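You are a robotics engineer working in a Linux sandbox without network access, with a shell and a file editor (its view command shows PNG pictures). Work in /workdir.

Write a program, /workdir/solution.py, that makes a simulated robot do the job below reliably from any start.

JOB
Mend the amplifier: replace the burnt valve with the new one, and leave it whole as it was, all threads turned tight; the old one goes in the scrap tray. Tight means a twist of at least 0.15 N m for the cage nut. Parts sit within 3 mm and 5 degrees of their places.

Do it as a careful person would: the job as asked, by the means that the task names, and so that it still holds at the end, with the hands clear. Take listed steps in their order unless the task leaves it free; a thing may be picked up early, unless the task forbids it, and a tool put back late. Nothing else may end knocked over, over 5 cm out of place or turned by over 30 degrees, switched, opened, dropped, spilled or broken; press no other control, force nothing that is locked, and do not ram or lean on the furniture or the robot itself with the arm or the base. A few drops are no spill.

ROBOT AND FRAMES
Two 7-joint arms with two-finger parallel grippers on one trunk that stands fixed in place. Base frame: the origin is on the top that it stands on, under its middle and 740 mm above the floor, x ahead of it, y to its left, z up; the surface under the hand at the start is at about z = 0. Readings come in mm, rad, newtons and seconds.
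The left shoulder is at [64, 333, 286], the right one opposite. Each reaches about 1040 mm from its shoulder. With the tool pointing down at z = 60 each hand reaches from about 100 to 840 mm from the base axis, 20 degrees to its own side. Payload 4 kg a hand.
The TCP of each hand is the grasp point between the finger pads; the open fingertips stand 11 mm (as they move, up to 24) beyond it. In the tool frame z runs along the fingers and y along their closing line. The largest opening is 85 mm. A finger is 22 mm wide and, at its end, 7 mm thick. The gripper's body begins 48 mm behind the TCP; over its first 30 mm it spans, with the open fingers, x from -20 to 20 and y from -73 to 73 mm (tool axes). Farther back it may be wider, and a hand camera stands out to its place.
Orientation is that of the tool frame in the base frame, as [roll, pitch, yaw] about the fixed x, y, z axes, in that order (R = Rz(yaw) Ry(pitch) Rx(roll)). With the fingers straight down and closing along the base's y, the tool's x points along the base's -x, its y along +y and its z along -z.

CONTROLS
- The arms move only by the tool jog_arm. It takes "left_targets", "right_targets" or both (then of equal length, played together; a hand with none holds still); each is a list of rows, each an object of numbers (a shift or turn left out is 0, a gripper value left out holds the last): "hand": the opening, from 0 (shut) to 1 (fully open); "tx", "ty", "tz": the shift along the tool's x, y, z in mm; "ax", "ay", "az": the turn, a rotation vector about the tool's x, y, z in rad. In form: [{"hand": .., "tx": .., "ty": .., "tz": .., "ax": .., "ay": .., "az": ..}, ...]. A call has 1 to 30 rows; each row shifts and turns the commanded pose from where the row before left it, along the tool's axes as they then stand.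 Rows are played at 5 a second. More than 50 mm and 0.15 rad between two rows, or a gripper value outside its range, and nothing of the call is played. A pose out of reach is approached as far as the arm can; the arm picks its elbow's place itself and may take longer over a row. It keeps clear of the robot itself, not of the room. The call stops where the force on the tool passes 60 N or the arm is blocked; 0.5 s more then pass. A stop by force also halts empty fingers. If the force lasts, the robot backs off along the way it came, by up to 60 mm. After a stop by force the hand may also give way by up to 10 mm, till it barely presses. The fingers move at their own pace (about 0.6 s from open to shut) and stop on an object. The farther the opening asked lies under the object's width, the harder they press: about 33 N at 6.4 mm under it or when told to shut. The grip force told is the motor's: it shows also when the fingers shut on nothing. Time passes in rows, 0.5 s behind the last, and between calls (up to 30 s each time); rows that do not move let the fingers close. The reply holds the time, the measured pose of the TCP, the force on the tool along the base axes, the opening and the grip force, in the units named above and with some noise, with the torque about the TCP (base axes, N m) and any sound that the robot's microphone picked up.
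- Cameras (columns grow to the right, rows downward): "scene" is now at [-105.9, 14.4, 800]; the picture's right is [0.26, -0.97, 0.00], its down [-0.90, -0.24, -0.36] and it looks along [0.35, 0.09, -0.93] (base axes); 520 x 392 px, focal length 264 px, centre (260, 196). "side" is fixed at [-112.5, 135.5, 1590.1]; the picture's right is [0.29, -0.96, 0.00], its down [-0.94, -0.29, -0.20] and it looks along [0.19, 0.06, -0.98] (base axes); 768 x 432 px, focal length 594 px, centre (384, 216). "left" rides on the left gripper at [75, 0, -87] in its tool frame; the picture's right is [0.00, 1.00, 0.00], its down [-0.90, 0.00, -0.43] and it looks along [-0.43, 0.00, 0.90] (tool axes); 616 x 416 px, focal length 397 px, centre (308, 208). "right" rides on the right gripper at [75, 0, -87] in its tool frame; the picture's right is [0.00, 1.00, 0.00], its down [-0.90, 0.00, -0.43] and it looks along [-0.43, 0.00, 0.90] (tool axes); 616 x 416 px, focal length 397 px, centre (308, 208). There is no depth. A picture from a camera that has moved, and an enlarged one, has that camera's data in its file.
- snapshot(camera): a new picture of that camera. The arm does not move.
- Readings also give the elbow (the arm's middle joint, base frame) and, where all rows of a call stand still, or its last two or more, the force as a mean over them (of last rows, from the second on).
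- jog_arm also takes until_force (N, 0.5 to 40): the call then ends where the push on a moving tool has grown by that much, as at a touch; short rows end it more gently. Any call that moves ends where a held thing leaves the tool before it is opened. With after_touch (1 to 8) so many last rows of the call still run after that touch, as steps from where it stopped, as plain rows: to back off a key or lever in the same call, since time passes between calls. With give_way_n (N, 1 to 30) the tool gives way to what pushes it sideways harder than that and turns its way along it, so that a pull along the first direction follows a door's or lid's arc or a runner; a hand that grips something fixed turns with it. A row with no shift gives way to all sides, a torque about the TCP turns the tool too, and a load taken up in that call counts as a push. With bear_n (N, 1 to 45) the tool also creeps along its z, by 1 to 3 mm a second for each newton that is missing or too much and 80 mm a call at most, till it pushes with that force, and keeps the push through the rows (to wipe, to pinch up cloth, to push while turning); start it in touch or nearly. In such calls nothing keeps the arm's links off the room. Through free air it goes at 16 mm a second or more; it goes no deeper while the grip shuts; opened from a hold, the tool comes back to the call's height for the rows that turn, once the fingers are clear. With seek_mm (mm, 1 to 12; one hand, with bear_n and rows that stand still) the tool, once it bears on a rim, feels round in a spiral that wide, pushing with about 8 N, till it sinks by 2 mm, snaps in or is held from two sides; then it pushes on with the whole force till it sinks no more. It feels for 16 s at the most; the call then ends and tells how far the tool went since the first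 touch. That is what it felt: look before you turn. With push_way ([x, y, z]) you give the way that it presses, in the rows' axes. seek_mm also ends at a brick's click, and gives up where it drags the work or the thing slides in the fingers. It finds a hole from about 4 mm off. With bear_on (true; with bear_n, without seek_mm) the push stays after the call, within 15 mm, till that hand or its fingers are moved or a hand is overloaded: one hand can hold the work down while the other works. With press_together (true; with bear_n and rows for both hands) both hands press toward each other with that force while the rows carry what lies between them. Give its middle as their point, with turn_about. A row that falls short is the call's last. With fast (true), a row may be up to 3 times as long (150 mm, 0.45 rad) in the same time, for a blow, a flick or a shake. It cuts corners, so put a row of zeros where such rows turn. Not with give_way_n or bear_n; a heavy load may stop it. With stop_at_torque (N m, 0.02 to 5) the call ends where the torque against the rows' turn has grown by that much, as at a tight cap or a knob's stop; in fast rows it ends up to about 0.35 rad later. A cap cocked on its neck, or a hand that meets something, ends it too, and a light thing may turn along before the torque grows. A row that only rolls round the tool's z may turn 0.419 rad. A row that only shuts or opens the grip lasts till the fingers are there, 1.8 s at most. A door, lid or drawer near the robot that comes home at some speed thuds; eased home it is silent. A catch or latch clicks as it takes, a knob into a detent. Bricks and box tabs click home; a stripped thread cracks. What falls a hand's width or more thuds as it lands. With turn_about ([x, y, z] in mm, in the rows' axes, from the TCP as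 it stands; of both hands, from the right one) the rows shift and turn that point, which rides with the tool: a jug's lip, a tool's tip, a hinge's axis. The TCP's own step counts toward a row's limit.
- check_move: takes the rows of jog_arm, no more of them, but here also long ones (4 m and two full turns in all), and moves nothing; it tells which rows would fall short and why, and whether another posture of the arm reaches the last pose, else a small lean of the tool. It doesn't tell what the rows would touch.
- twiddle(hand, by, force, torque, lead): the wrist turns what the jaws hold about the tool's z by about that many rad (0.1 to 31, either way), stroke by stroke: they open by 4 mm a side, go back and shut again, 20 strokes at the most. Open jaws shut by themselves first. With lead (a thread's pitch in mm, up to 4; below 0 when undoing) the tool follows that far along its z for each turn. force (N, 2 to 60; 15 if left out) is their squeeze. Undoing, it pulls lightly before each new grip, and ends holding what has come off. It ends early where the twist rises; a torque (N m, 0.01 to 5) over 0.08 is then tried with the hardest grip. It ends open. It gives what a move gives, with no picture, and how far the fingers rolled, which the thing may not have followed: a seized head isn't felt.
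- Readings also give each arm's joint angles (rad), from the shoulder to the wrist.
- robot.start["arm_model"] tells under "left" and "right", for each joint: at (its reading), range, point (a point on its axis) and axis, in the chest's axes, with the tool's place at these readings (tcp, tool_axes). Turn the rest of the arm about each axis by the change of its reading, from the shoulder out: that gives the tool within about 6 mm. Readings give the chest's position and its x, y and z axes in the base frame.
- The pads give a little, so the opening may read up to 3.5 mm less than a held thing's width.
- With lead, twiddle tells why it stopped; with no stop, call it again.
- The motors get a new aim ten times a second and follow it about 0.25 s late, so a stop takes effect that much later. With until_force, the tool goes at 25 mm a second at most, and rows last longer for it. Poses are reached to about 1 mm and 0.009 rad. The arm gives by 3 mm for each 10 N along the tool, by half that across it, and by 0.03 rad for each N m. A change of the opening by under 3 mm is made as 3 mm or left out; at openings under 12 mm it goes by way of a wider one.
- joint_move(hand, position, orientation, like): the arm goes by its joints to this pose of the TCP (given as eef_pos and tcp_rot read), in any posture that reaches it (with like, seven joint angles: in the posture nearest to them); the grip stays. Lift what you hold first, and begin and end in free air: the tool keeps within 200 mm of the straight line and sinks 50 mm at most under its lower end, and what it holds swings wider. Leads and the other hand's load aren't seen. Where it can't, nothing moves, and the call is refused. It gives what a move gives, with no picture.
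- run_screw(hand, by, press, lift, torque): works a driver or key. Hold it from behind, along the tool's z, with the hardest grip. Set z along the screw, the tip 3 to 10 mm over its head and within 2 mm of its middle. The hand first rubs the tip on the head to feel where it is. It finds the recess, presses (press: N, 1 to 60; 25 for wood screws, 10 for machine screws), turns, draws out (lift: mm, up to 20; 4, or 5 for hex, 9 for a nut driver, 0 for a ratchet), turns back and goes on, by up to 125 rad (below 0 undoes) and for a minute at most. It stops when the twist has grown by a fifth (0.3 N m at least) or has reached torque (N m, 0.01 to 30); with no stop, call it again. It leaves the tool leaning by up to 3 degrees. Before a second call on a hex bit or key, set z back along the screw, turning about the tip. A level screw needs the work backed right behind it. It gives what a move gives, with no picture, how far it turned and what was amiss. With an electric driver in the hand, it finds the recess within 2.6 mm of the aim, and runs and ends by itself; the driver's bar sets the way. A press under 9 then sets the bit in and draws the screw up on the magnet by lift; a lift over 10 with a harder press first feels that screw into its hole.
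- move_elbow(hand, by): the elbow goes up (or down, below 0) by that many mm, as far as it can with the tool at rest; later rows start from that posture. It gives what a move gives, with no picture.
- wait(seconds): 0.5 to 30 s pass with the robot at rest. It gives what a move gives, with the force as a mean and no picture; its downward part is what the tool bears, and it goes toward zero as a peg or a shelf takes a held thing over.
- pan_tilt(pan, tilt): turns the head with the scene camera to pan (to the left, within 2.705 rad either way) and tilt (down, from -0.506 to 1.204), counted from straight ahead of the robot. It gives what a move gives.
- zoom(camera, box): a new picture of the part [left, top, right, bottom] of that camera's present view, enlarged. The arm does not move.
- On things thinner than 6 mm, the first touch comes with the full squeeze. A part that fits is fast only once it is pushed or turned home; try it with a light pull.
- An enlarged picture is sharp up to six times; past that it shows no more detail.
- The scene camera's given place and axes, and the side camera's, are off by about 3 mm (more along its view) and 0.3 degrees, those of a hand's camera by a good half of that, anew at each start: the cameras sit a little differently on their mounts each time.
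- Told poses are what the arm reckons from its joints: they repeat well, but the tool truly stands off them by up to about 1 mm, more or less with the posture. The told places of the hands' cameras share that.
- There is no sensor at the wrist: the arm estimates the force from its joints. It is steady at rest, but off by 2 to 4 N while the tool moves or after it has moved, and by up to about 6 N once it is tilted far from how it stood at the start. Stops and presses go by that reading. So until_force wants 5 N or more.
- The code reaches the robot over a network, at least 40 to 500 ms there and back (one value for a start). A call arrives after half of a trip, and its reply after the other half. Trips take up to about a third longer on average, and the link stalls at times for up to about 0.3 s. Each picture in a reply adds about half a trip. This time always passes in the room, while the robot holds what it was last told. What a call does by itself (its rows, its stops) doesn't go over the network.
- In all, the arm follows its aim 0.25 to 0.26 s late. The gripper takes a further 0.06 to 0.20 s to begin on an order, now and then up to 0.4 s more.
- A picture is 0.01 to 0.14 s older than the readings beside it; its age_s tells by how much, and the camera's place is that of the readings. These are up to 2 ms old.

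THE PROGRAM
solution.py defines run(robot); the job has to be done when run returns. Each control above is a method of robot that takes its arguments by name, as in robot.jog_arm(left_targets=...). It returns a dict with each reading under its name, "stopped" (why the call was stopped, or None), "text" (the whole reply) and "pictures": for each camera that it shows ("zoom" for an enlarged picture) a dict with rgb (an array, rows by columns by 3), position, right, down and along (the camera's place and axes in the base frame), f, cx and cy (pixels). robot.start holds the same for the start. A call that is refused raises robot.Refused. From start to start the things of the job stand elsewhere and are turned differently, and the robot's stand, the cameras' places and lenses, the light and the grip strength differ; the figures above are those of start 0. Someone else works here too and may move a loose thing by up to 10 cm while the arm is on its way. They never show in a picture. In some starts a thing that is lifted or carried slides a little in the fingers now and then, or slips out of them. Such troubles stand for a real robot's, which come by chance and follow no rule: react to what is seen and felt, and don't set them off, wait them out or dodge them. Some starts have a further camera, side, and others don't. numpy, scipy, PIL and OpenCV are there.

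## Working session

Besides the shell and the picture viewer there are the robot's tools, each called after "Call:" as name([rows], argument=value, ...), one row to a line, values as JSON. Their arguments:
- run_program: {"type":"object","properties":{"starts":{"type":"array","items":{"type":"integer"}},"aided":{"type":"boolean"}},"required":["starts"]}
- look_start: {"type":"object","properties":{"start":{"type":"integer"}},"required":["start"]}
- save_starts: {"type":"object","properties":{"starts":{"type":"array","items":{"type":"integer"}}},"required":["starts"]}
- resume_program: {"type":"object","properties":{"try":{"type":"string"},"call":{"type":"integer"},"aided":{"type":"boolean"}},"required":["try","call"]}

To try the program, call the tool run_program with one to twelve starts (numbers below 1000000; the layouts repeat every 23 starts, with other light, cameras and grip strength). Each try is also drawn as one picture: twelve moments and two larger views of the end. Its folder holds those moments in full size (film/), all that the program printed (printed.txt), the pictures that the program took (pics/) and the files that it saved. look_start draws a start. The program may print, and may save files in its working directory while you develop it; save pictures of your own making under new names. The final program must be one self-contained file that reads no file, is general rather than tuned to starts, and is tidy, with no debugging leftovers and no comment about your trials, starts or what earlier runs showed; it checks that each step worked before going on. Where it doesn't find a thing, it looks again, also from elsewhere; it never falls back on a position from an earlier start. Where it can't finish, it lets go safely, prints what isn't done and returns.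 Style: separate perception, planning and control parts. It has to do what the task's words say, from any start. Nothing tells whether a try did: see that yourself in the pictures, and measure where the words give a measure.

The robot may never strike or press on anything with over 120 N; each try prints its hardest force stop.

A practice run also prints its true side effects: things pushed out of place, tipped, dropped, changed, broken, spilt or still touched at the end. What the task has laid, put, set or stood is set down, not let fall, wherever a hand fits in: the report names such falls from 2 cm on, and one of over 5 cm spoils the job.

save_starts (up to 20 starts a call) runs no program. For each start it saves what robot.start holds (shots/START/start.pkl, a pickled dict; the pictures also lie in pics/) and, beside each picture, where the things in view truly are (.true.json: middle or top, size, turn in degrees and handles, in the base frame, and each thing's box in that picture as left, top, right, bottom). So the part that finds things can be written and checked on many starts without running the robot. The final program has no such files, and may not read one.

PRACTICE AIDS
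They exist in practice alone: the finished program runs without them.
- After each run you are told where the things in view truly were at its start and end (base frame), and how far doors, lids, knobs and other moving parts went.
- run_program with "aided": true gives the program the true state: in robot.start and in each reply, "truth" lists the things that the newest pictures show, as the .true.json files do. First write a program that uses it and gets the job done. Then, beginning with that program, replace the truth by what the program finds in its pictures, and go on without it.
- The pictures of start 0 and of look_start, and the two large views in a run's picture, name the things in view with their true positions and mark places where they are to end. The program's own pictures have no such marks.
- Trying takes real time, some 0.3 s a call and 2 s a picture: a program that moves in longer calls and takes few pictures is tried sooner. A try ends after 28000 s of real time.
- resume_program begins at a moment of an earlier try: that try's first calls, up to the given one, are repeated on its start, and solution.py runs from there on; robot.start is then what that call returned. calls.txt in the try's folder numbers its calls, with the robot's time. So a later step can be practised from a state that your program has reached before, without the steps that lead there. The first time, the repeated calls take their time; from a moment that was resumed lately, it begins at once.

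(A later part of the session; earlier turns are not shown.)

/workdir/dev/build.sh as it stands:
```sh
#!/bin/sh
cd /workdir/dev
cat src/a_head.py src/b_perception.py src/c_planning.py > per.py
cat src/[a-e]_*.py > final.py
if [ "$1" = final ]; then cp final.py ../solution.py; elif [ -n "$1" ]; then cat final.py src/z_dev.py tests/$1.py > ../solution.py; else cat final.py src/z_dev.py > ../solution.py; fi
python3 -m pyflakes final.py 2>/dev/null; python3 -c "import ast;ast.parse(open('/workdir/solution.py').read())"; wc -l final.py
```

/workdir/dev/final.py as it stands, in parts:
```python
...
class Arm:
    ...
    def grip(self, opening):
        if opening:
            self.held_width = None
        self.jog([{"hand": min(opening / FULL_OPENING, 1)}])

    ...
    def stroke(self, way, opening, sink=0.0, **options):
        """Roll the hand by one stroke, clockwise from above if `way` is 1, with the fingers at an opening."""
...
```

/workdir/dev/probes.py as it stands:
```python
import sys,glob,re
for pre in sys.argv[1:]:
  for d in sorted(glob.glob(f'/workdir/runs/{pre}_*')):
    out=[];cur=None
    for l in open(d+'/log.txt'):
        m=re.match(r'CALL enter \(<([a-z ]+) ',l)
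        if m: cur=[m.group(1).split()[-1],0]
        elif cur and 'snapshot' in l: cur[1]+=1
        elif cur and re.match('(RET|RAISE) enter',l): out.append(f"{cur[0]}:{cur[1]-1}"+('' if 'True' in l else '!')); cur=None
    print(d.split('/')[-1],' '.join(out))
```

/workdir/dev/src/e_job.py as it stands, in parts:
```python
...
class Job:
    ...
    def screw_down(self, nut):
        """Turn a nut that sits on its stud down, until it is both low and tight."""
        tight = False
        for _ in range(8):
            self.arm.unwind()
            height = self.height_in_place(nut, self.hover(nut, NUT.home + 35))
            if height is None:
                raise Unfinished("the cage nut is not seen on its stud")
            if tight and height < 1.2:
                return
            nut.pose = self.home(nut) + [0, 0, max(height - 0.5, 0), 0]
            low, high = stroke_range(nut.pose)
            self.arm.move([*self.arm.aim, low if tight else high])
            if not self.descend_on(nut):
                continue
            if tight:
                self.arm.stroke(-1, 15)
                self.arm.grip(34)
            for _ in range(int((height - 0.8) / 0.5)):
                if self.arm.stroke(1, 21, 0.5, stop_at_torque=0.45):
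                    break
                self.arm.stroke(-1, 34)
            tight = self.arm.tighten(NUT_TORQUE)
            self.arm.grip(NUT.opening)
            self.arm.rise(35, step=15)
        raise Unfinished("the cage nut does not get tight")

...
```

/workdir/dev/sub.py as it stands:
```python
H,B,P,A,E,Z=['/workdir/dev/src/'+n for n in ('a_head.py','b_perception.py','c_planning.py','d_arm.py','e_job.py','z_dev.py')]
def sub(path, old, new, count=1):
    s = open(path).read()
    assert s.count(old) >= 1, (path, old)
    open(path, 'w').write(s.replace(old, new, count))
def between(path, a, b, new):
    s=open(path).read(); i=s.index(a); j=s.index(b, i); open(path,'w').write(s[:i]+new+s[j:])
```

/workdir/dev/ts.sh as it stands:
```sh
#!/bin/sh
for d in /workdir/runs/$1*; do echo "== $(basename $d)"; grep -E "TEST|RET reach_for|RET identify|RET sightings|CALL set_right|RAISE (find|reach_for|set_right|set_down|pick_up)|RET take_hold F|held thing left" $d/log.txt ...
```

```bash
cd /workdir/dev && python3 - <<'EOF'
from sub import *
sub(E, '''        """Turn a nut that sits on its stud down, until it is both low and tight."""
        tight = False
''', '''        """Turn a nut that sits on its stud down, until it is both low and tight. In doubt it is tightened anew."""
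        tight, allowance = False, 1.2
''')
sub(E, '''            if tight and height < 1.2:
''', '''            if tight and height < allowance:
''')
sub(E, '''                self.arm.stroke(-1, 15)
                self.arm.grip(34)
''', '''                self.arm.stroke(-1, 15)
                self.arm.grip(34)
                allowance = 2.0
''')
EOF
./build.sh && awk 'length>120' final.py | head; sed -n 290,342p src/e_job.py
```

```text
1807 final.py
    def reach_for(self, thing, failed):
        """Bring the open hand over a loose thing, for the best grasp that the arm can do. Returns that grasp."""
        for grasp in grasps(thing, self.boxes(but=thing), failed)[:60]:
            tcp = grasp_point(thing, grasp.yaw, grasp.tilt)
            wary = grasp.gap <= ROOMY or thing.tumbled
            hover = [*tcp[:2], max(tcp[2] + 35, CRUISE * wary)]
            way = self.arm.way_to(hover, [grasp.yaw, grasp.tilt])
            if self.arm.can_follow(way + [tcp]):
                self.arm.move(*way, opening=grasp.opening)
                if wary:
                    self.arm.settle(hover)
                    self.arm.feel(tcp[2] + 35, force=10, step=10)
                return grasp
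        raise Unreachable(f"the {thing.kind.name} lies where the hand cannot get at it")

    def under_hand(self, thing, radius):
        """Whether a thing is seen in its place, or cannot be made out there from so close."""
        if thing.lean and thing.kind not in (NUT, CAP):
            return True
        hidden = not in_sight(thing, self.arm.position, self.arm.angles, self.boxes(but=thing))
        return self.seen_in_place(thing, radius) or hidden

    def grasp_loose(self, thing, grasp):
        """Take a thing that lies under the open hand, and lift it. Returns whether that worked."""
        arrived = self.arm.position[2] < grasp_point(thing, grasp.yaw, grasp.tilt)[2] + 39
        if arrived and self.under_hand(thing, 12):
            any_yaw = thing.kind.round and thing.lean != 90 or grasp.width == ASKEW_WIDTH
            yaw = None if any_yaw else nearest_angle(thing.pose[3], grasp.yaw, 90)
            if self.descend_on(thing, yaw) and self.under_hand(thing, 3) and self.take_hold(thing, grasp.width):
                if self.under_hand(thing, 3) or thing.lean or not thing.kind.round:
                    self.note_hold(thing.pose)
                    self.loose.remove(thing)
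                    if thing.toppled:
                        self.arm.loosen()
                    self.arm.rise(30 - min(thing.pose[2], 0), step=10)
                    return True
                self.let_go(grasp.opening)
        self.arm.rise(60, step=20)
        return False

    def pick_up(self, thing):
        """Get a loose thing upright into the hand. One that has fallen over is turned, set down and taken anew."""
        failed = []
        for _ in range(10):
            self.arm.unwind()
            last = thing.pose
            self.find(thing)
            if apart(last, thing.pose) > 10:
                failed.clear()
            grasp = self.reach_for(thing, failed)
            if not self.grasp_loose(thing, grasp):
                failed.append(grasp)
                thing.lean = thing.lean or None
```

Call:
run_program(starts=[72,73,74,75,76,77,78,79,80,81,82,83], aided=true)

```text
start 72: the program ran to its end; ended at 1050 s after 501 calls; force stops 0; side effects: none; picture: runs/050_start72/film.png
truly, at the start (base frame, mm): amplifier chassis middle [219.0, 158.0, 94.0], turned -91.0 degrees; valve cage middle [176.0, 158.0, 128.0], turned -91.0 degrees; new valve middle [317.0, -95.0, 55.0], turned -150.0 degrees; cage nut middle [177.0, 254.0, 184.0], turned -91.0 degrees; cage nut middle [174.0, 62.0, 184.0], turned -91.0 degrees; scrap tray top [154.0, -98.0, 2.0], turned -108.0 degrees; valve stand middle [332.0, -121.0, 11.0], turned -60.0 degrees; amplifier leaflet middle [481.0, 378.0, 133.0], turned -100.0 degrees
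truly, at the end (base frame, mm): amplifier chassis middle [219.0, 158.0, 94.0], turned -91.0 degrees; valve cage middle [175.0, 158.0, 127.0], turned -92.0 degrees; new valve middle [175.0, 130.0, 102.0], turned -152.0 degrees; cage nut middle [177.0, 254.0, 183.0], turned 75.0 degrees; cage nut middle [174.0, 62.0, 183.0], turned -5.0 degrees; burnt valve middle [154.0, -95.0, 19.0], turned -125.0 degrees; scrap tray top [154.0, -98.0, 2.0], turned -108.0 degrees; valve stand middle [332.0, -121.0, 11.0], turned -60.0 degrees; scrap tray middle [154.0, -98.0, 18.0], turned -108.0 degrees
The amplifier is mended.

start 73: the program ran to its end; ended at 1183 s after 470 calls; force stops 0; side effects: none; picture: runs/050_start73/film.png
truly, at the start (base frame, mm): amplifier chassis middle [236.0, 142.0, 94.0], turned -86.0 degrees; valve cage middle [193.0, 139.0, 128.0], turned -86.0 degrees; new valve middle [208.0, -51.0, 55.0], turned -142.0 degrees; cage nut middle [186.0, 235.0, 184.0], turned -86.0 degrees; cage nut middle [200.0, 43.0, 184.0], turned -86.0 degrees; burnt valve middle [195.0, 111.0, 102.0], turned -86.0 degrees; scrap tray top [40.0, -165.0, 2.0], turned -66.0 degrees
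truly, at the end (base frame, mm): amplifier chassis middle [236.0, 142.0, 94.0], turned -86.0 degrees; valve cage middle [193.0, 139.0, 127.0], turned -86.0 degrees; new valve middle [195.0, 111.0, 102.0], turned -109.0 degrees; cage nut middle [186.0, 235.0, 183.0], turned 78.0 degrees; cage nut middle [200.0, 43.0, 183.0], turned 7.0 degrees; burnt valve middle [44.0, -163.0, 19.0], turned -113.0 degrees; scrap tray top [40.0, -165.0, 2.0], turned -66.0 degrees; valve stand middle [226.0, -74.0, 11.0], turned -52.0 degrees; scrap tray middle [40.0, -165.0, 18.0], turned -66.0 degrees; amplifier leaflet middle [479.0, 481.0, 133.0], turned -89.0 degrees
The amplifier is mended.

start 74: the program ran to its end; ended at 1117 s after 486 calls; force stops 0; side effects: none; picture: runs/050_start74/film.png
truly, at the start (base frame, mm): amplifier chassis middle [249.0, 149.0, 94.0], turned -102.0 degrees; valve cage middle [207.0, 158.0, 128.0], turned -102.0 degrees; new valve middle [260.0, -56.0, 55.0], turned -159.0 degrees; cage nut middle [227.0, 252.0, 184.0], turned -102.0 degrees; cage nut middle [187.0, 64.0, 184.0], turned -102.0 degrees; scrap tray top [72.0, -178.0, 2.0], turned -101.0 degrees; valve stand middle [270.0, -84.0, 11.0], turned -69.0 degrees
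truly, at the end (base frame, mm): amplifier chassis middle [249.0, 149.0, 94.0], turned -102.0 degrees; valve cage middle [207.0, 158.0, 127.0], turned -102.0 degrees; new valve middle [201.0, 131.0, 102.0], turned -167.0 degrees; cage nut middle [227.0, 252.0, 183.0], turned 26.0 degrees; cage nut middle [187.0, 64.0, 183.0], turned -10.0 degrees; burnt valve middle [76.0, -158.0, 19.0], turned -102.0 degrees; scrap tray top [72.0, -178.0, 2.0], turned -101.0 degrees; valve stand middle [270.0, -84.0, 11.0], turned -69.0 degrees; scrap tray middle [72.0, -178.0, 18.0], turned -101.0 degrees
The amplifier is mended.

start 75: the program ran to its end; ended at 1108 s after 493 calls; force stops 0; side effects: none; picture: runs/050_start75/film.png
truly, at the start (base frame, mm): amplifier chassis middle [236.0, 134.0, 94.0], turned -68.0 degrees; valve cage middle [196.0, 118.0, 128.0], turned -68.0 degrees; good valve middle [185.0, 144.0, 102.0], turned -68.0 degrees; new valve middle [271.0, -79.0, 55.0], turned 152.0 degrees; cage nut middle [160.0, 207.0, 184.0], turned -68.0 degrees; cage nut middle [232.0, 29.0, 184.0], turned -68.0 degrees; burnt valve middle [206.0, 92.0, 102.0], turned -68.0 degrees; scrap tray top [64.0, -166.0, 2.0], turned -59.0 degrees; valve stand middle [257.0, -105.0, 11.0], turned -118.0 degrees
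truly, at the end (base frame, mm): amplifier chassis middle [236.0, 134.0, 94.0], turned -68.0 degrees; valve cage middle [196.0, 119.0, 127.0], turned -68.0 degrees; good valve middle [185.0, 144.0, 102.0], turned -68.0 degrees; new valve middle [206.0, 92.0, 102.0], turned 175.0 degrees; cage nut middle [160.0, 207.0, 183.0], turned 101.0 degrees; cage nut middle [232.0, 29.0, 183.0], turned 19.0 degrees; burnt valve middle [63.0, -165.0, 19.0], turned -112.0 degrees; scrap tray top [64.0, -166.0, 2.0], turned -59.0 degrees; valve stand middle [257.0, -105.0, 11.0], turned -118.0 degrees; scrap tray middle [64.0, -166.0, 18.0], turned -59.0 degrees; amplifier leaflet middle [465.0, 556.0, 133.0], turned -77.0 degrees
The amplifier is mended.

start 76: the program ran to its end; ended at 1125 s after 494 calls; force stops 0; side effects: none; picture: runs/050_start76/film.png
truly, at the start (base frame, mm): amplifier chassis middle [181.0, 73.0, 94.0], turned -92.0 degrees; valve cage middle [138.0, 75.0, 128.0], turned -92.0 degrees; good valve middle [139.0, 103.0, 102.0], turned -92.0 degrees; new valve middle [208.0, -220.0, 55.0], turned 165.0 degrees; cage nut middle [141.0, 171.0, 184.0], turned -92.0 degrees; cage nut middle [135.0, -21.0, 184.0], turned -92.0 degrees; burnt valve middle [137.0, 47.0, 102.0], turned -92.0 degrees; scrap tray top [30.0, -180.0, 2.0], turned -93.0 degrees; amplifier leaflet middle [414.0, 362.0, 133.0], turned -93.0 degrees
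truly, at the end (base frame, mm): amplifier chassis middle [181.0, 73.0, 94.0], turned -92.0 degrees; valve cage middle [139.0, 76.0, 127.0], turned -92.0 degrees; good valve middle [139.0, 103.0, 102.0], turned -92.0 degrees; new valve middle [137.0, 47.0, 102.0], turned 128.0 degrees; cage nut middle [142.0, 171.0, 183.0], turned 87.0 degrees; cage nut middle [135.0, -21.0, 183.0], turned -4.0 degrees; burnt valve middle [33.0, -179.0, 19.0], turned -85.0 degrees; scrap tray top [30.0, -180.0, 2.0], turned -93.0 degrees; valve stand middle [200.0, -249.0, 11.0], turned -105.0 degrees; scrap tray middle [30.0, -180.0, 18.0], turned -93.0 degrees; amplifier leaflet middle [414.0, 362.0, 133.0], turned -93.0 degrees
The amplifier is mended.

start 77: the program ran to its end; ended at 1066 s after 525 calls; force stops 0; side effects: none; picture: runs/050_start77/film.png
truly, at the start (base frame, mm): amplifier chassis middle [182.0, 116.0, 94.0], turned -98.0 degrees; valve cage middle [139.0, 121.0, 128.0], turned -98.0 degrees; new valve middle [249.0, -175.0, 55.0], turned -175.0 degrees; cage nut middle [152.0, 217.0, 184.0], turned -98.0 degrees; cage nut middle [126.0, 26.0, 184.0], turned -98.0 degrees; scrap tray top [75.0, -175.0, 2.0], turned -98.0 degrees; valve stand middle [251.0, -205.0, 11.0], turned -85.0 degrees; amplifier leaflet middle [454.0, 482.0, 133.0], turned -84.0 degrees
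truly, at the end (base frame, mm): amplifier chassis middle [182.0, 116.0, 94.0], turned -98.0 degrees; valve cage middle [139.0, 121.0, 128.0], turned -98.0 degrees; new valve middle [135.0, 94.0, 102.0], turned 177.0 degrees; cage nut middle [152.0, 217.0, 183.0], turned 71.0 degrees; cage nut middle [126.0, 26.0, 183.0], turned -168.0 degrees; burnt valve middle [75.0, -159.0, 19.0], turned -126.0 degrees; scrap tray top [75.0, -175.0, 2.0], turned -98.0 degrees; valve stand middle [251.0, -205.0, 11.0], turned -85.0 degrees; scrap tray middle [75.0, -175.0, 18.0], turned -98.0 degrees; amplifier leaflet middle [454.0, 482.0, 133.0], turned -84.0 degrees
The amplifier is mended.

start 78: the program ran to its end; ended at 1215 s after 495 calls; force stops 0; side effects: none; picture: runs/050_start78/film.png
truly, at the start (base frame, mm): amplifier chassis middle [200.0, 134.0, 94.0], turned -91.0 degrees; valve cage middle [157.0, 135.0, 128.0], turned -91.0 degrees; new valve middle [338.0, -61.0, 55.0], turned 180.0 degrees; cage nut middle [159.0, 231.0, 184.0], turned -91.0 degrees; cage nut middle [155.0, 39.0, 184.0], turned -91.0 degrees; scrap tray top [53.0, -153.0, 2.0], turned -82.0 degrees; valve stand middle [338.0, -91.0, 11.0], turned -90.0 degrees
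truly, at the end (base frame, mm): amplifier chassis middle [200.0, 134.0, 94.0], turned -91.0 degrees; valve cage middle [156.0, 135.0, 127.0], turned -91.0 degrees; new valve middle [157.0, 107.0, 102.0], turned 179.0 degrees; cage nut middle [159.0, 231.0, 183.0], turned 73.0 degrees; cage nut middle [155.0, 39.0, 183.0], turned -2.0 degrees; burnt valve middle [58.0, -152.0, 19.0], turned -113.0 degrees; scrap tray top [53.0, -153.0, 2.0], turned -82.0 degrees; valve stand middle [338.0, -91.0, 11.0], turned -90.0 degrees; scrap tray middle [53.0, -153.0, 18.0], turned -82.0 degrees; amplifier leaflet middle [444.0, 459.0, 133.0], turned -81.0 degrees
The amplifier is mended.

start 79: the program ran to its end; ended at 1037 s after 513 calls; force stops 0; side effects: none; picture: runs/050_start79/film.png
truly, at the start (base frame, mm): amplifier chassis middle [219.0, 125.0, 94.0], turned -98.0 degrees; valve cage middle [176.0, 131.0, 128.0], turned -98.0 degrees; new valve middle [280.0, -125.0, 55.0], turned 171.0 degrees; cage nut middle [189.0, 226.0, 184.0], turned -98.0 degrees; cage nut middle [164.0, 36.0, 184.0], turned -98.0 degrees; scrap tray top [135.0, -132.0, 2.0], turned -104.0 degrees; valve stand middle [276.0, -155.0, 11.0], turned -99.0 degrees
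truly, at the end (base frame, mm): amplifier chassis middle [219.0, 125.0, 94.0], turned -98.0 degrees; valve cage middle [176.0, 131.0, 127.0], turned -98.0 degrees; new valve middle [173.0, 103.0, 102.0], turned 163.0 degrees; cage nut middle [189.0, 226.0, 183.0], turned 62.0 degrees; cage nut middle [164.0, 36.0, 183.0], turned -3.0 degrees; burnt valve middle [135.0, -144.0, 19.0], turned -137.0 degrees; scrap tray top [135.0, -132.0, 2.0], turned -104.0 degrees; valve stand middle [276.0, -155.0, 11.0], turned -99.0 degrees; scrap tray middle [135.0, -132.0, 18.0], turned -104.0 degrees
The amplifier is mended.

start 80: the program ran to its end; ended at 1028 s after 483 calls; force stops 0; side effects: none; picture: runs/050_start80/film.png
truly, at the start (base frame, mm): amplifier chassis middle [189.0, 136.0, 94.0], turned -92.0 degrees; valve cage middle [146.0, 137.0, 128.0], turned -92.0 degrees; good valve middle [147.0, 165.0, 102.0], turned -92.0 degrees; new valve middle [266.0, -85.0, 55.0], turned 161.0 degrees; cage nut middle [149.0, 233.0, 184.0], turned -92.0 degrees; cage nut middle [143.0, 42.0, 184.0], turned -92.0 degrees; burnt valve middle [146.0, 110.0, 102.0], turned -92.0 degrees; scrap tray top [66.0, -156.0, 2.0], turned -108.0 degrees; amplifier leaflet middle [408.0, 533.0, 133.0], turned -76.0 degrees; valve stand middle [256.0, -113.0, 11.0], turned -109.0 degrees
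truly, at the end (base frame, mm): amplifier chassis middle [189.0, 136.0, 94.0], turned -92.0 degrees; valve cage middle [147.0, 137.0, 128.0], turned -92.0 degrees; good valve middle [147.0, 165.0, 102.0], turned -92.0 degrees; new valve middle [146.0, 109.0, 102.0], turned 159.0 degrees; cage nut middle [149.0, 233.0, 183.0], turned 73.0 degrees; cage nut middle [143.0, 42.0, 183.0], turned 4.0 degrees; burnt valve middle [69.0, -154.0, 19.0], turned -115.0 degrees; scrap tray top [66.0, -156.0, 2.0], turned -108.0 degrees; valve stand middle [256.0, -113.0, 11.0], turned -109.0 degrees; amplifier leaflet middle [408.0, 533.0, 133.0], turned -76.0 degrees; scrap tray middle [66.0, -156.0, 18.0], turned -108.0 degrees
The amplifier is mended.

start 81: the program ran to its end; ended at 1058 s after 531 calls; force stops 0; side effects: none; picture: runs/050_start81/film.png
truly, at the start (base frame, mm): amplifier chassis middle [198.0, 72.0, 94.0], turned -85.0 degrees; valve cage middle [155.0, 68.0, 128.0], turned -85.0 degrees; new valve middle [189.0, -135.0, 55.0], turned -175.0 degrees; cage nut middle [147.0, 164.0, 184.0], turned -85.0 degrees; cage nut middle [163.0, -27.0, 184.0], turned -85.0 degrees; scrap tray top [49.0, -179.0, 2.0], turned -101.0 degrees; amplifier leaflet middle [455.0, 373.0, 133.0], turned -102.0 degrees; valve stand middle [192.0, -165.0, 11.0], turned -85.0 degrees
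truly, at the end (base frame, mm): amplifier chassis middle [198.0, 72.0, 94.0], turned -85.0 degrees; valve cage middle [156.0, 70.0, 128.0], turned -85.0 degrees; new valve middle [157.0, 40.0, 102.0], turned -170.0 degrees; clamp cap middle [160.0, 5.0, 155.0], turned -85.0 degrees; cage nut middle [147.0, 164.0, 183.0], turned 97.0 degrees; cage nut middle [163.0, -27.0, 183.0], turned 8.0 degrees; burnt valve middle [47.0, -190.0, 19.0], turned -99.0 degrees; scrap tray top [49.0, -179.0, 2.0], turned -101.0 degrees; valve stand middle [192.0, -165.0, 11.0], turned -85.0 degrees; scrap tray middle [49.0, -179.0, 18.0], turned -101.0 degrees
The amplifier is mended.

start 82: the program ran to its end; ended at 988 s after 452 calls; force stops 0; side effects: none; picture: runs/050_start82/film.png
truly, at the start (base frame, mm): amplifier chassis middle [210.0, 88.0, 94.0], turned -94.0 degrees; valve cage middle [168.0, 91.0, 128.0], turned -94.0 degrees; new valve middle [212.0, -121.0, 55.0], turned -150.0 degrees; cage nut middle [174.0, 187.0, 184.0], turned -94.0 degrees; cage nut middle [161.0, -5.0, 184.0], turned -94.0 degrees; scrap tray top [57.0, -162.0, 2.0], turned -75.0 degrees; amplifier leaflet middle [484.0, 428.0, 133.0], turned -96.0 degrees; valve stand middle [227.0, -147.0, 11.0], turned -60.0 degrees
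truly, at the end (base frame, mm): amplifier chassis middle [210.0, 88.0, 94.0], turned -94.0 degrees; valve cage middle [167.0, 92.0, 127.0], turned -94.0 degrees; new valve middle [166.0, 63.0, 102.0], turned -154.0 degrees; cage nut middle [174.0, 187.0, 183.0], turned 68.0 degrees; cage nut middle [161.0, -5.0, 183.0], turned -5.0 degrees; burnt valve middle [58.0, -157.0, 19.0], turned -116.0 degrees; scrap tray top [57.0, -162.0, 2.0], turned -75.0 degrees; valve stand middle [227.0, -147.0, 11.0], turned -60.0 degrees; scrap tray middle [57.0, -162.0, 18.0], turned -75.0 degrees
The amplifier is mended.

start 83: the program ran to its end; ended at 1069 s after 526 calls; force stops 0; side effects: none; picture: runs/050_start83/film.png
truly, at the start (base frame, mm): amplifier chassis middle [197.0, 143.0, 94.0], turned -91.0 degrees; valve cage middle [154.0, 143.0, 128.0], turned -91.0 degrees; new valve middle [344.0, -45.0, 55.0], turned 167.0 degrees; cage nut middle [156.0, 239.0, 184.0], turned -91.0 degrees; cage nut middle [153.0, 47.0, 184.0], turned -91.0 degrees; scrap tray top [183.0, -126.0, 2.0], turned -96.0 degrees; amplifier leaflet middle [417.0, 397.0, 133.0], turned -89.0 degrees; valve stand middle [337.0, -74.0, 11.0], turned -103.0 degrees; scrap tray middle [183.0, -126.0, 18.0], turned -96.0 degrees
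truly, at the end (base frame, mm): amplifier chassis middle [197.0, 143.0, 94.0], turned -91.0 degrees; valve cage middle [156.0, 144.0, 127.0], turned -91.0 degrees; new valve middle [154.0, 115.0, 102.0], turned 166.0 degrees; cage nut middle [156.0, 239.0, 183.0], turned -160.0 degrees; cage nut middle [153.0, 47.0, 183.0], turned -1.0 degrees; burnt valve middle [182.0, -123.0, 19.0], turned -116.0 degrees; scrap tray top [183.0, -126.0, 2.0], turned -96.0 degrees; valve stand middle [337.0, -74.0, 11.0], turned -103.0 degrees; scrap tray middle [183.0, -126.0, 18.0], turned -96.0 degrees; amplifier leaflet middle [417.0, 397.0, 133.0], turned -89.0 degrees
The amplifier is mended.
```

```bash
cd /workdir/dev && ./ts.sh 050 2>&1 | tail -30; python3 probes.py 050 2>&1 | tail -16; python3 verify.py 050 2>&1 | tail -16
```

```text
== 050_start72
[90 0 29 46 37 0 0 12]  [89.8 0 6.8 28 31.4 0 0 12 ]  [90 0 16 35 40.7 0 0 12 ]  [90 0 16 35 52.3 0 0 12 ]  [90.1 0 8.8 40 66.3 0 0 12 ]  [90 0 23.8 48 44.6 0 0 12 ]  [90 0 23.8 48 86.1 0 0 12 ]  
== 050_start73
[60 0 29 46 29 0 0 11.1]  [90.1 0 6.8 28 34.7 0 0 12 ]  [90 0 16 35 38.5 0 0 12 ]  [90 0 16 35 40.8 0 0 12 ]  [89.9 0 8.8 40 61.6 0 0 12 ]  [90 0 23.8 48 60.8 0 0 12 ]  [90 0 23.8 48 77.4 0 0 12 ]  
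== 050_start74
[90 0 29 46 37 0 0 12]  [90.3 0 6.8 28 35.5 0 0 12 ]  [90 0 16 35 34.9 0 0 12 ]  [90 0 16 35 42.4 0 0 12 ]  [90.2 0 8.8 40 80.7 0 0 12 ]  [90 0 23.8 48 60.1 0 0 12 ]  [90 0 23.8 48 96.1 0 0 12 ]  
== 050_start75
[90 0 29 46 22.4 0 0 12 ]  [90 0 6.8 28 34.9 0 0 12 ]  [90 0 16 35 26.7 0 0 12 ]  [90 0 16 35 41.2 0 0 12 ]  [90.4 0 8.8 40 71.7 0 0 12 ]  [90 0 23.8 48 62.4 0 0 12 ]  [90 0 23.8 48 93 0 0 12 ]  
== 050_start76
[ 90 -12 29 46 36.2 -12 0 5.8]  [89.9 0 6.8 28 33.9 0 0 12 ]  [90 0 16 35 41 0 0 12]  [90 0 16 35 43.3 0 0 12 ]  [90 0 8.8 40 49.8 0 0 12 ]  [90 0 23.8 48 63.8 0 0 12 ]  l  S L  [90 0 23.8 48 50.9 0 0 12 ]  [90 0 23.8 48 39.9 0 0 12 ]  
== 050_start77
SLIP RAISE set_down Dropped  L  l  S L  [128.3 60 23.8 33.8 15.1 -30 0 2.9]  SR L  [90 0 23.8 48 97.2 0 0 12 ]  [90 0 29 46 37 0 0 12]  [90 0 6.8 28 35.5 0 0 12 ]  [90 0 16 35 28.8 0 0 12 ]  [90 0 16 35 41.7 0 0 12 ]  [90.1 0 8.8 40 81.3 0 0 12 ]  [90 0 23.8 48 46 0 0 12 ]  [90 0 23.8 48 97.1 0 0 12 ]  
== 050_start78
[90 0 29 46 37 0 0 12]  [89.9 0 6.8 28 35.9 0 0 12 ]  [90 0 16 35 39.6 0 0 12 ]  [90 0 16 35 41 0 0 12]  [90.1 0 8.8 40 71.3 0 0 12 ]  [90 0 23.8 48 62.3 0 0 12 ]  l  S L  [90 0 23.8 48 33 0 0 12 ]  [90 0 23.8 48 97.7 0 0 12 ]  
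== 050_start79
[90 0 29 46 37 0 0 12]  [90.1 0 6.8 28 34.4 0 0 12 ]  [90 0 16 35 54.1 0 0 12 ]  [90 0 16 35 35 0 0 12]  [90.2 0 8.8 40 81.3 0 0 12 ]  [90 0 23.8 48 47.9 0 0 12 ]  SLIP l  S L  [90 0 23.8 48 21.6 0 0 12 ]  [90 0 23.8 48 94.9 0 0 12 ]  
== 050_start80
[90 0 29 46 37 0 0 12]  [90 0 6.8 28 34.4 0 0 12 ]  [90 0 16 35 37.3 0 0 12 ]  [90 0 16 35 41.4 0 0 12 ]  [90.3 0 8.8 40 81.3 0 0 12 ]  [90 0 23.8 48 62 0 0 12 ]  [90 0 23.8 48 95.9 0 0 12 ]  
== 050_start81
[90 0 29 46 12 0 0 12]  [90 0 6.8 28 34.5 0 0 12 ]  [90 0 16 35 32.2 0 0 12 ]  l  S L  [90 0 16 35 39 0 0 12]  L  [60 0 16 35 43.4 0 0 11.1]  [90 0 16 35 41.2 0 0 12 ]  [90.3 0 8.8 40 66.8 0 0 12 ]  [90 0 23.8 48 60.9 0 0 12 ]  [90 0 23.8 48 80.7 0 0 12 ]  
== 050_start82
[90 0 29 46 36.7 0 0 12 ]  [89.9 0 6.8 28 34.4 0 0 12 ]  [90 0 16 35 34.9 0 0 12 ]  [90 0 16 35 40.7 0 0 12 ]  [90.1 0 8.8 40 76.1 0 0 12 ]  [90 0 23.8 48 50 0 0 12 ]  [90 0 23.8 48 92.4 0 0 12 ]  
== 050_start83
SLIP RAISE set_down Dropped  l  S L  [274.7 -30 23.8 33.8 3 60 0 -18.8]  SR L  [90 0 23.8 48 46.3 0 0 12 ]  [90 0 29 46 37 0 0 12]  [90.3 0 6.8 28 35.1 0 0 12 ]  [90 0 16 35 28.6 0 0 12 ]  [90 0 16 35 40.8 0 0 12 ]  [90.3 0 8.8 40 61.9 0 0 12 ]  [90 0 23.8 48 47.7 0 0 12 ]  [90 0 23.8 48 92.2 0 0 12 ]  
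050_start72 valve:1 clamp:1 cap:1 cap:1 cage:1 nut:1 nut:1
050_start73 valve:2 clamp:1 cap:1 cap:1 cage:1 nut:1 nut:1
050_start74 valve:1 clamp:1 cap:1 cap:1 cage:1 nut:1 nut:1
050_start75 valve:2 clamp:1 cap:1 cap:1 cage:1 nut:1 nut:1
050_start76 valve:1 clamp:1 cap:1 cap:1 cage:1 nut:1 nut:1
050_start77 valve:1 clamp:1 cap:1 cap:1 cage:1 nut:1 nut:1
050_start78 valve:1 clamp:1 cap:1 cap:1 cage:1 nut:1 nut:1
050_start79 valve:1 clamp:1 cap:1 cap:1 cage:1 nut:-1! nut:1 nut:1
050_start80 valve:1 clamp:1 cap:1 cap:1 cage:1 nut:1 nut:1
050_start81 valve:1 clamp:1 cap:1 cap:1 cage:1 nut:1 nut:1
050_start82 valve:1 clamp:1 cap:1 cap:1 cage:1 nut:1 nut:1
050_start83 valve:1 clamp:1 cap:1 cap:1 cage:1 nut:1 nut:1
050_start72 nut 1.0/0 nut 1.0/0 cap 2.0/0 cap 2.0/0 good 0.0/0 new 0.0/0 cage 1.4/0 clamp 1.0/0
050_start73 nut 1.0/0 nut 1.0/0 cap 2.0/0 cap 2.0/0 good 0.0/0 new 0.0/0 cage 1.0/0 clamp 1.0/0
050_start74 nut 1.0/0 nut 1.0/0 cap 2.0/0 cap 2.0/0 good 0.0/0 new 0.0/0 cage 1.0/0 clamp 1.0/0
050_start75 nut 1.0/0 nut 1.0/0 cap 2.0/0 cap 2.4/0 good 0.0/0 new 0.0/0 cage 1.4/0 clamp 1.0/0
050_start76 nut 1.4/0 nut 1.0/0 cap 2.2/0 cap 2.0/0 good 0.0/0 new 0.0/0 cage 1.7/0 clamp 1.0/0
050_start77 nut 1.0/0 nut 1.0/0 cap 2.0/0 cap 2.0/0 good 0.0/0 new 0.0/0 cage 0.0/0 clamp 0.0/0
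050_start78 nut 1.0/0 nut 1.0/0 cap 2.2/0 cap 2.0/0 good 0.0/0 new 0.0/0 cage 1.4/0 clamp 0.0/0
050_start79 nut 1.0/0 nut 1.0/0 cap 2.0/0 cap 2.2/0 good 0.0/0 new 0.0/0 cage 1.0/0 clamp 1.0/0
050_start80 nut 1.0/0 nut 1.0/0 cap 2.0/0 cap 2.2/0 good 0.0/0 new 1.0/0 cage 1.0/0 clamp 1.4/0
050_start81 nut 1.0/0 nut 1.0/0 cap 2.0/0 cap 1.0/0 good 0.0/0 new 0.0/0 cage 2.2/0 clamp 0.0/0
050_start82 nut 1.0/0 nut 1.0/0 cap 2.2/0 cap 2.2/0 good 0.0/0 new 0.0/0 cage 1.7/0 clamp 1.0/0
050_start83 nut 1.0/0 nut 1.0/0 cap 2.2/0 cap 2.2/0 good 0.0/0 new 0.0/0 cage 2.4/0 clamp 1.0/0
```

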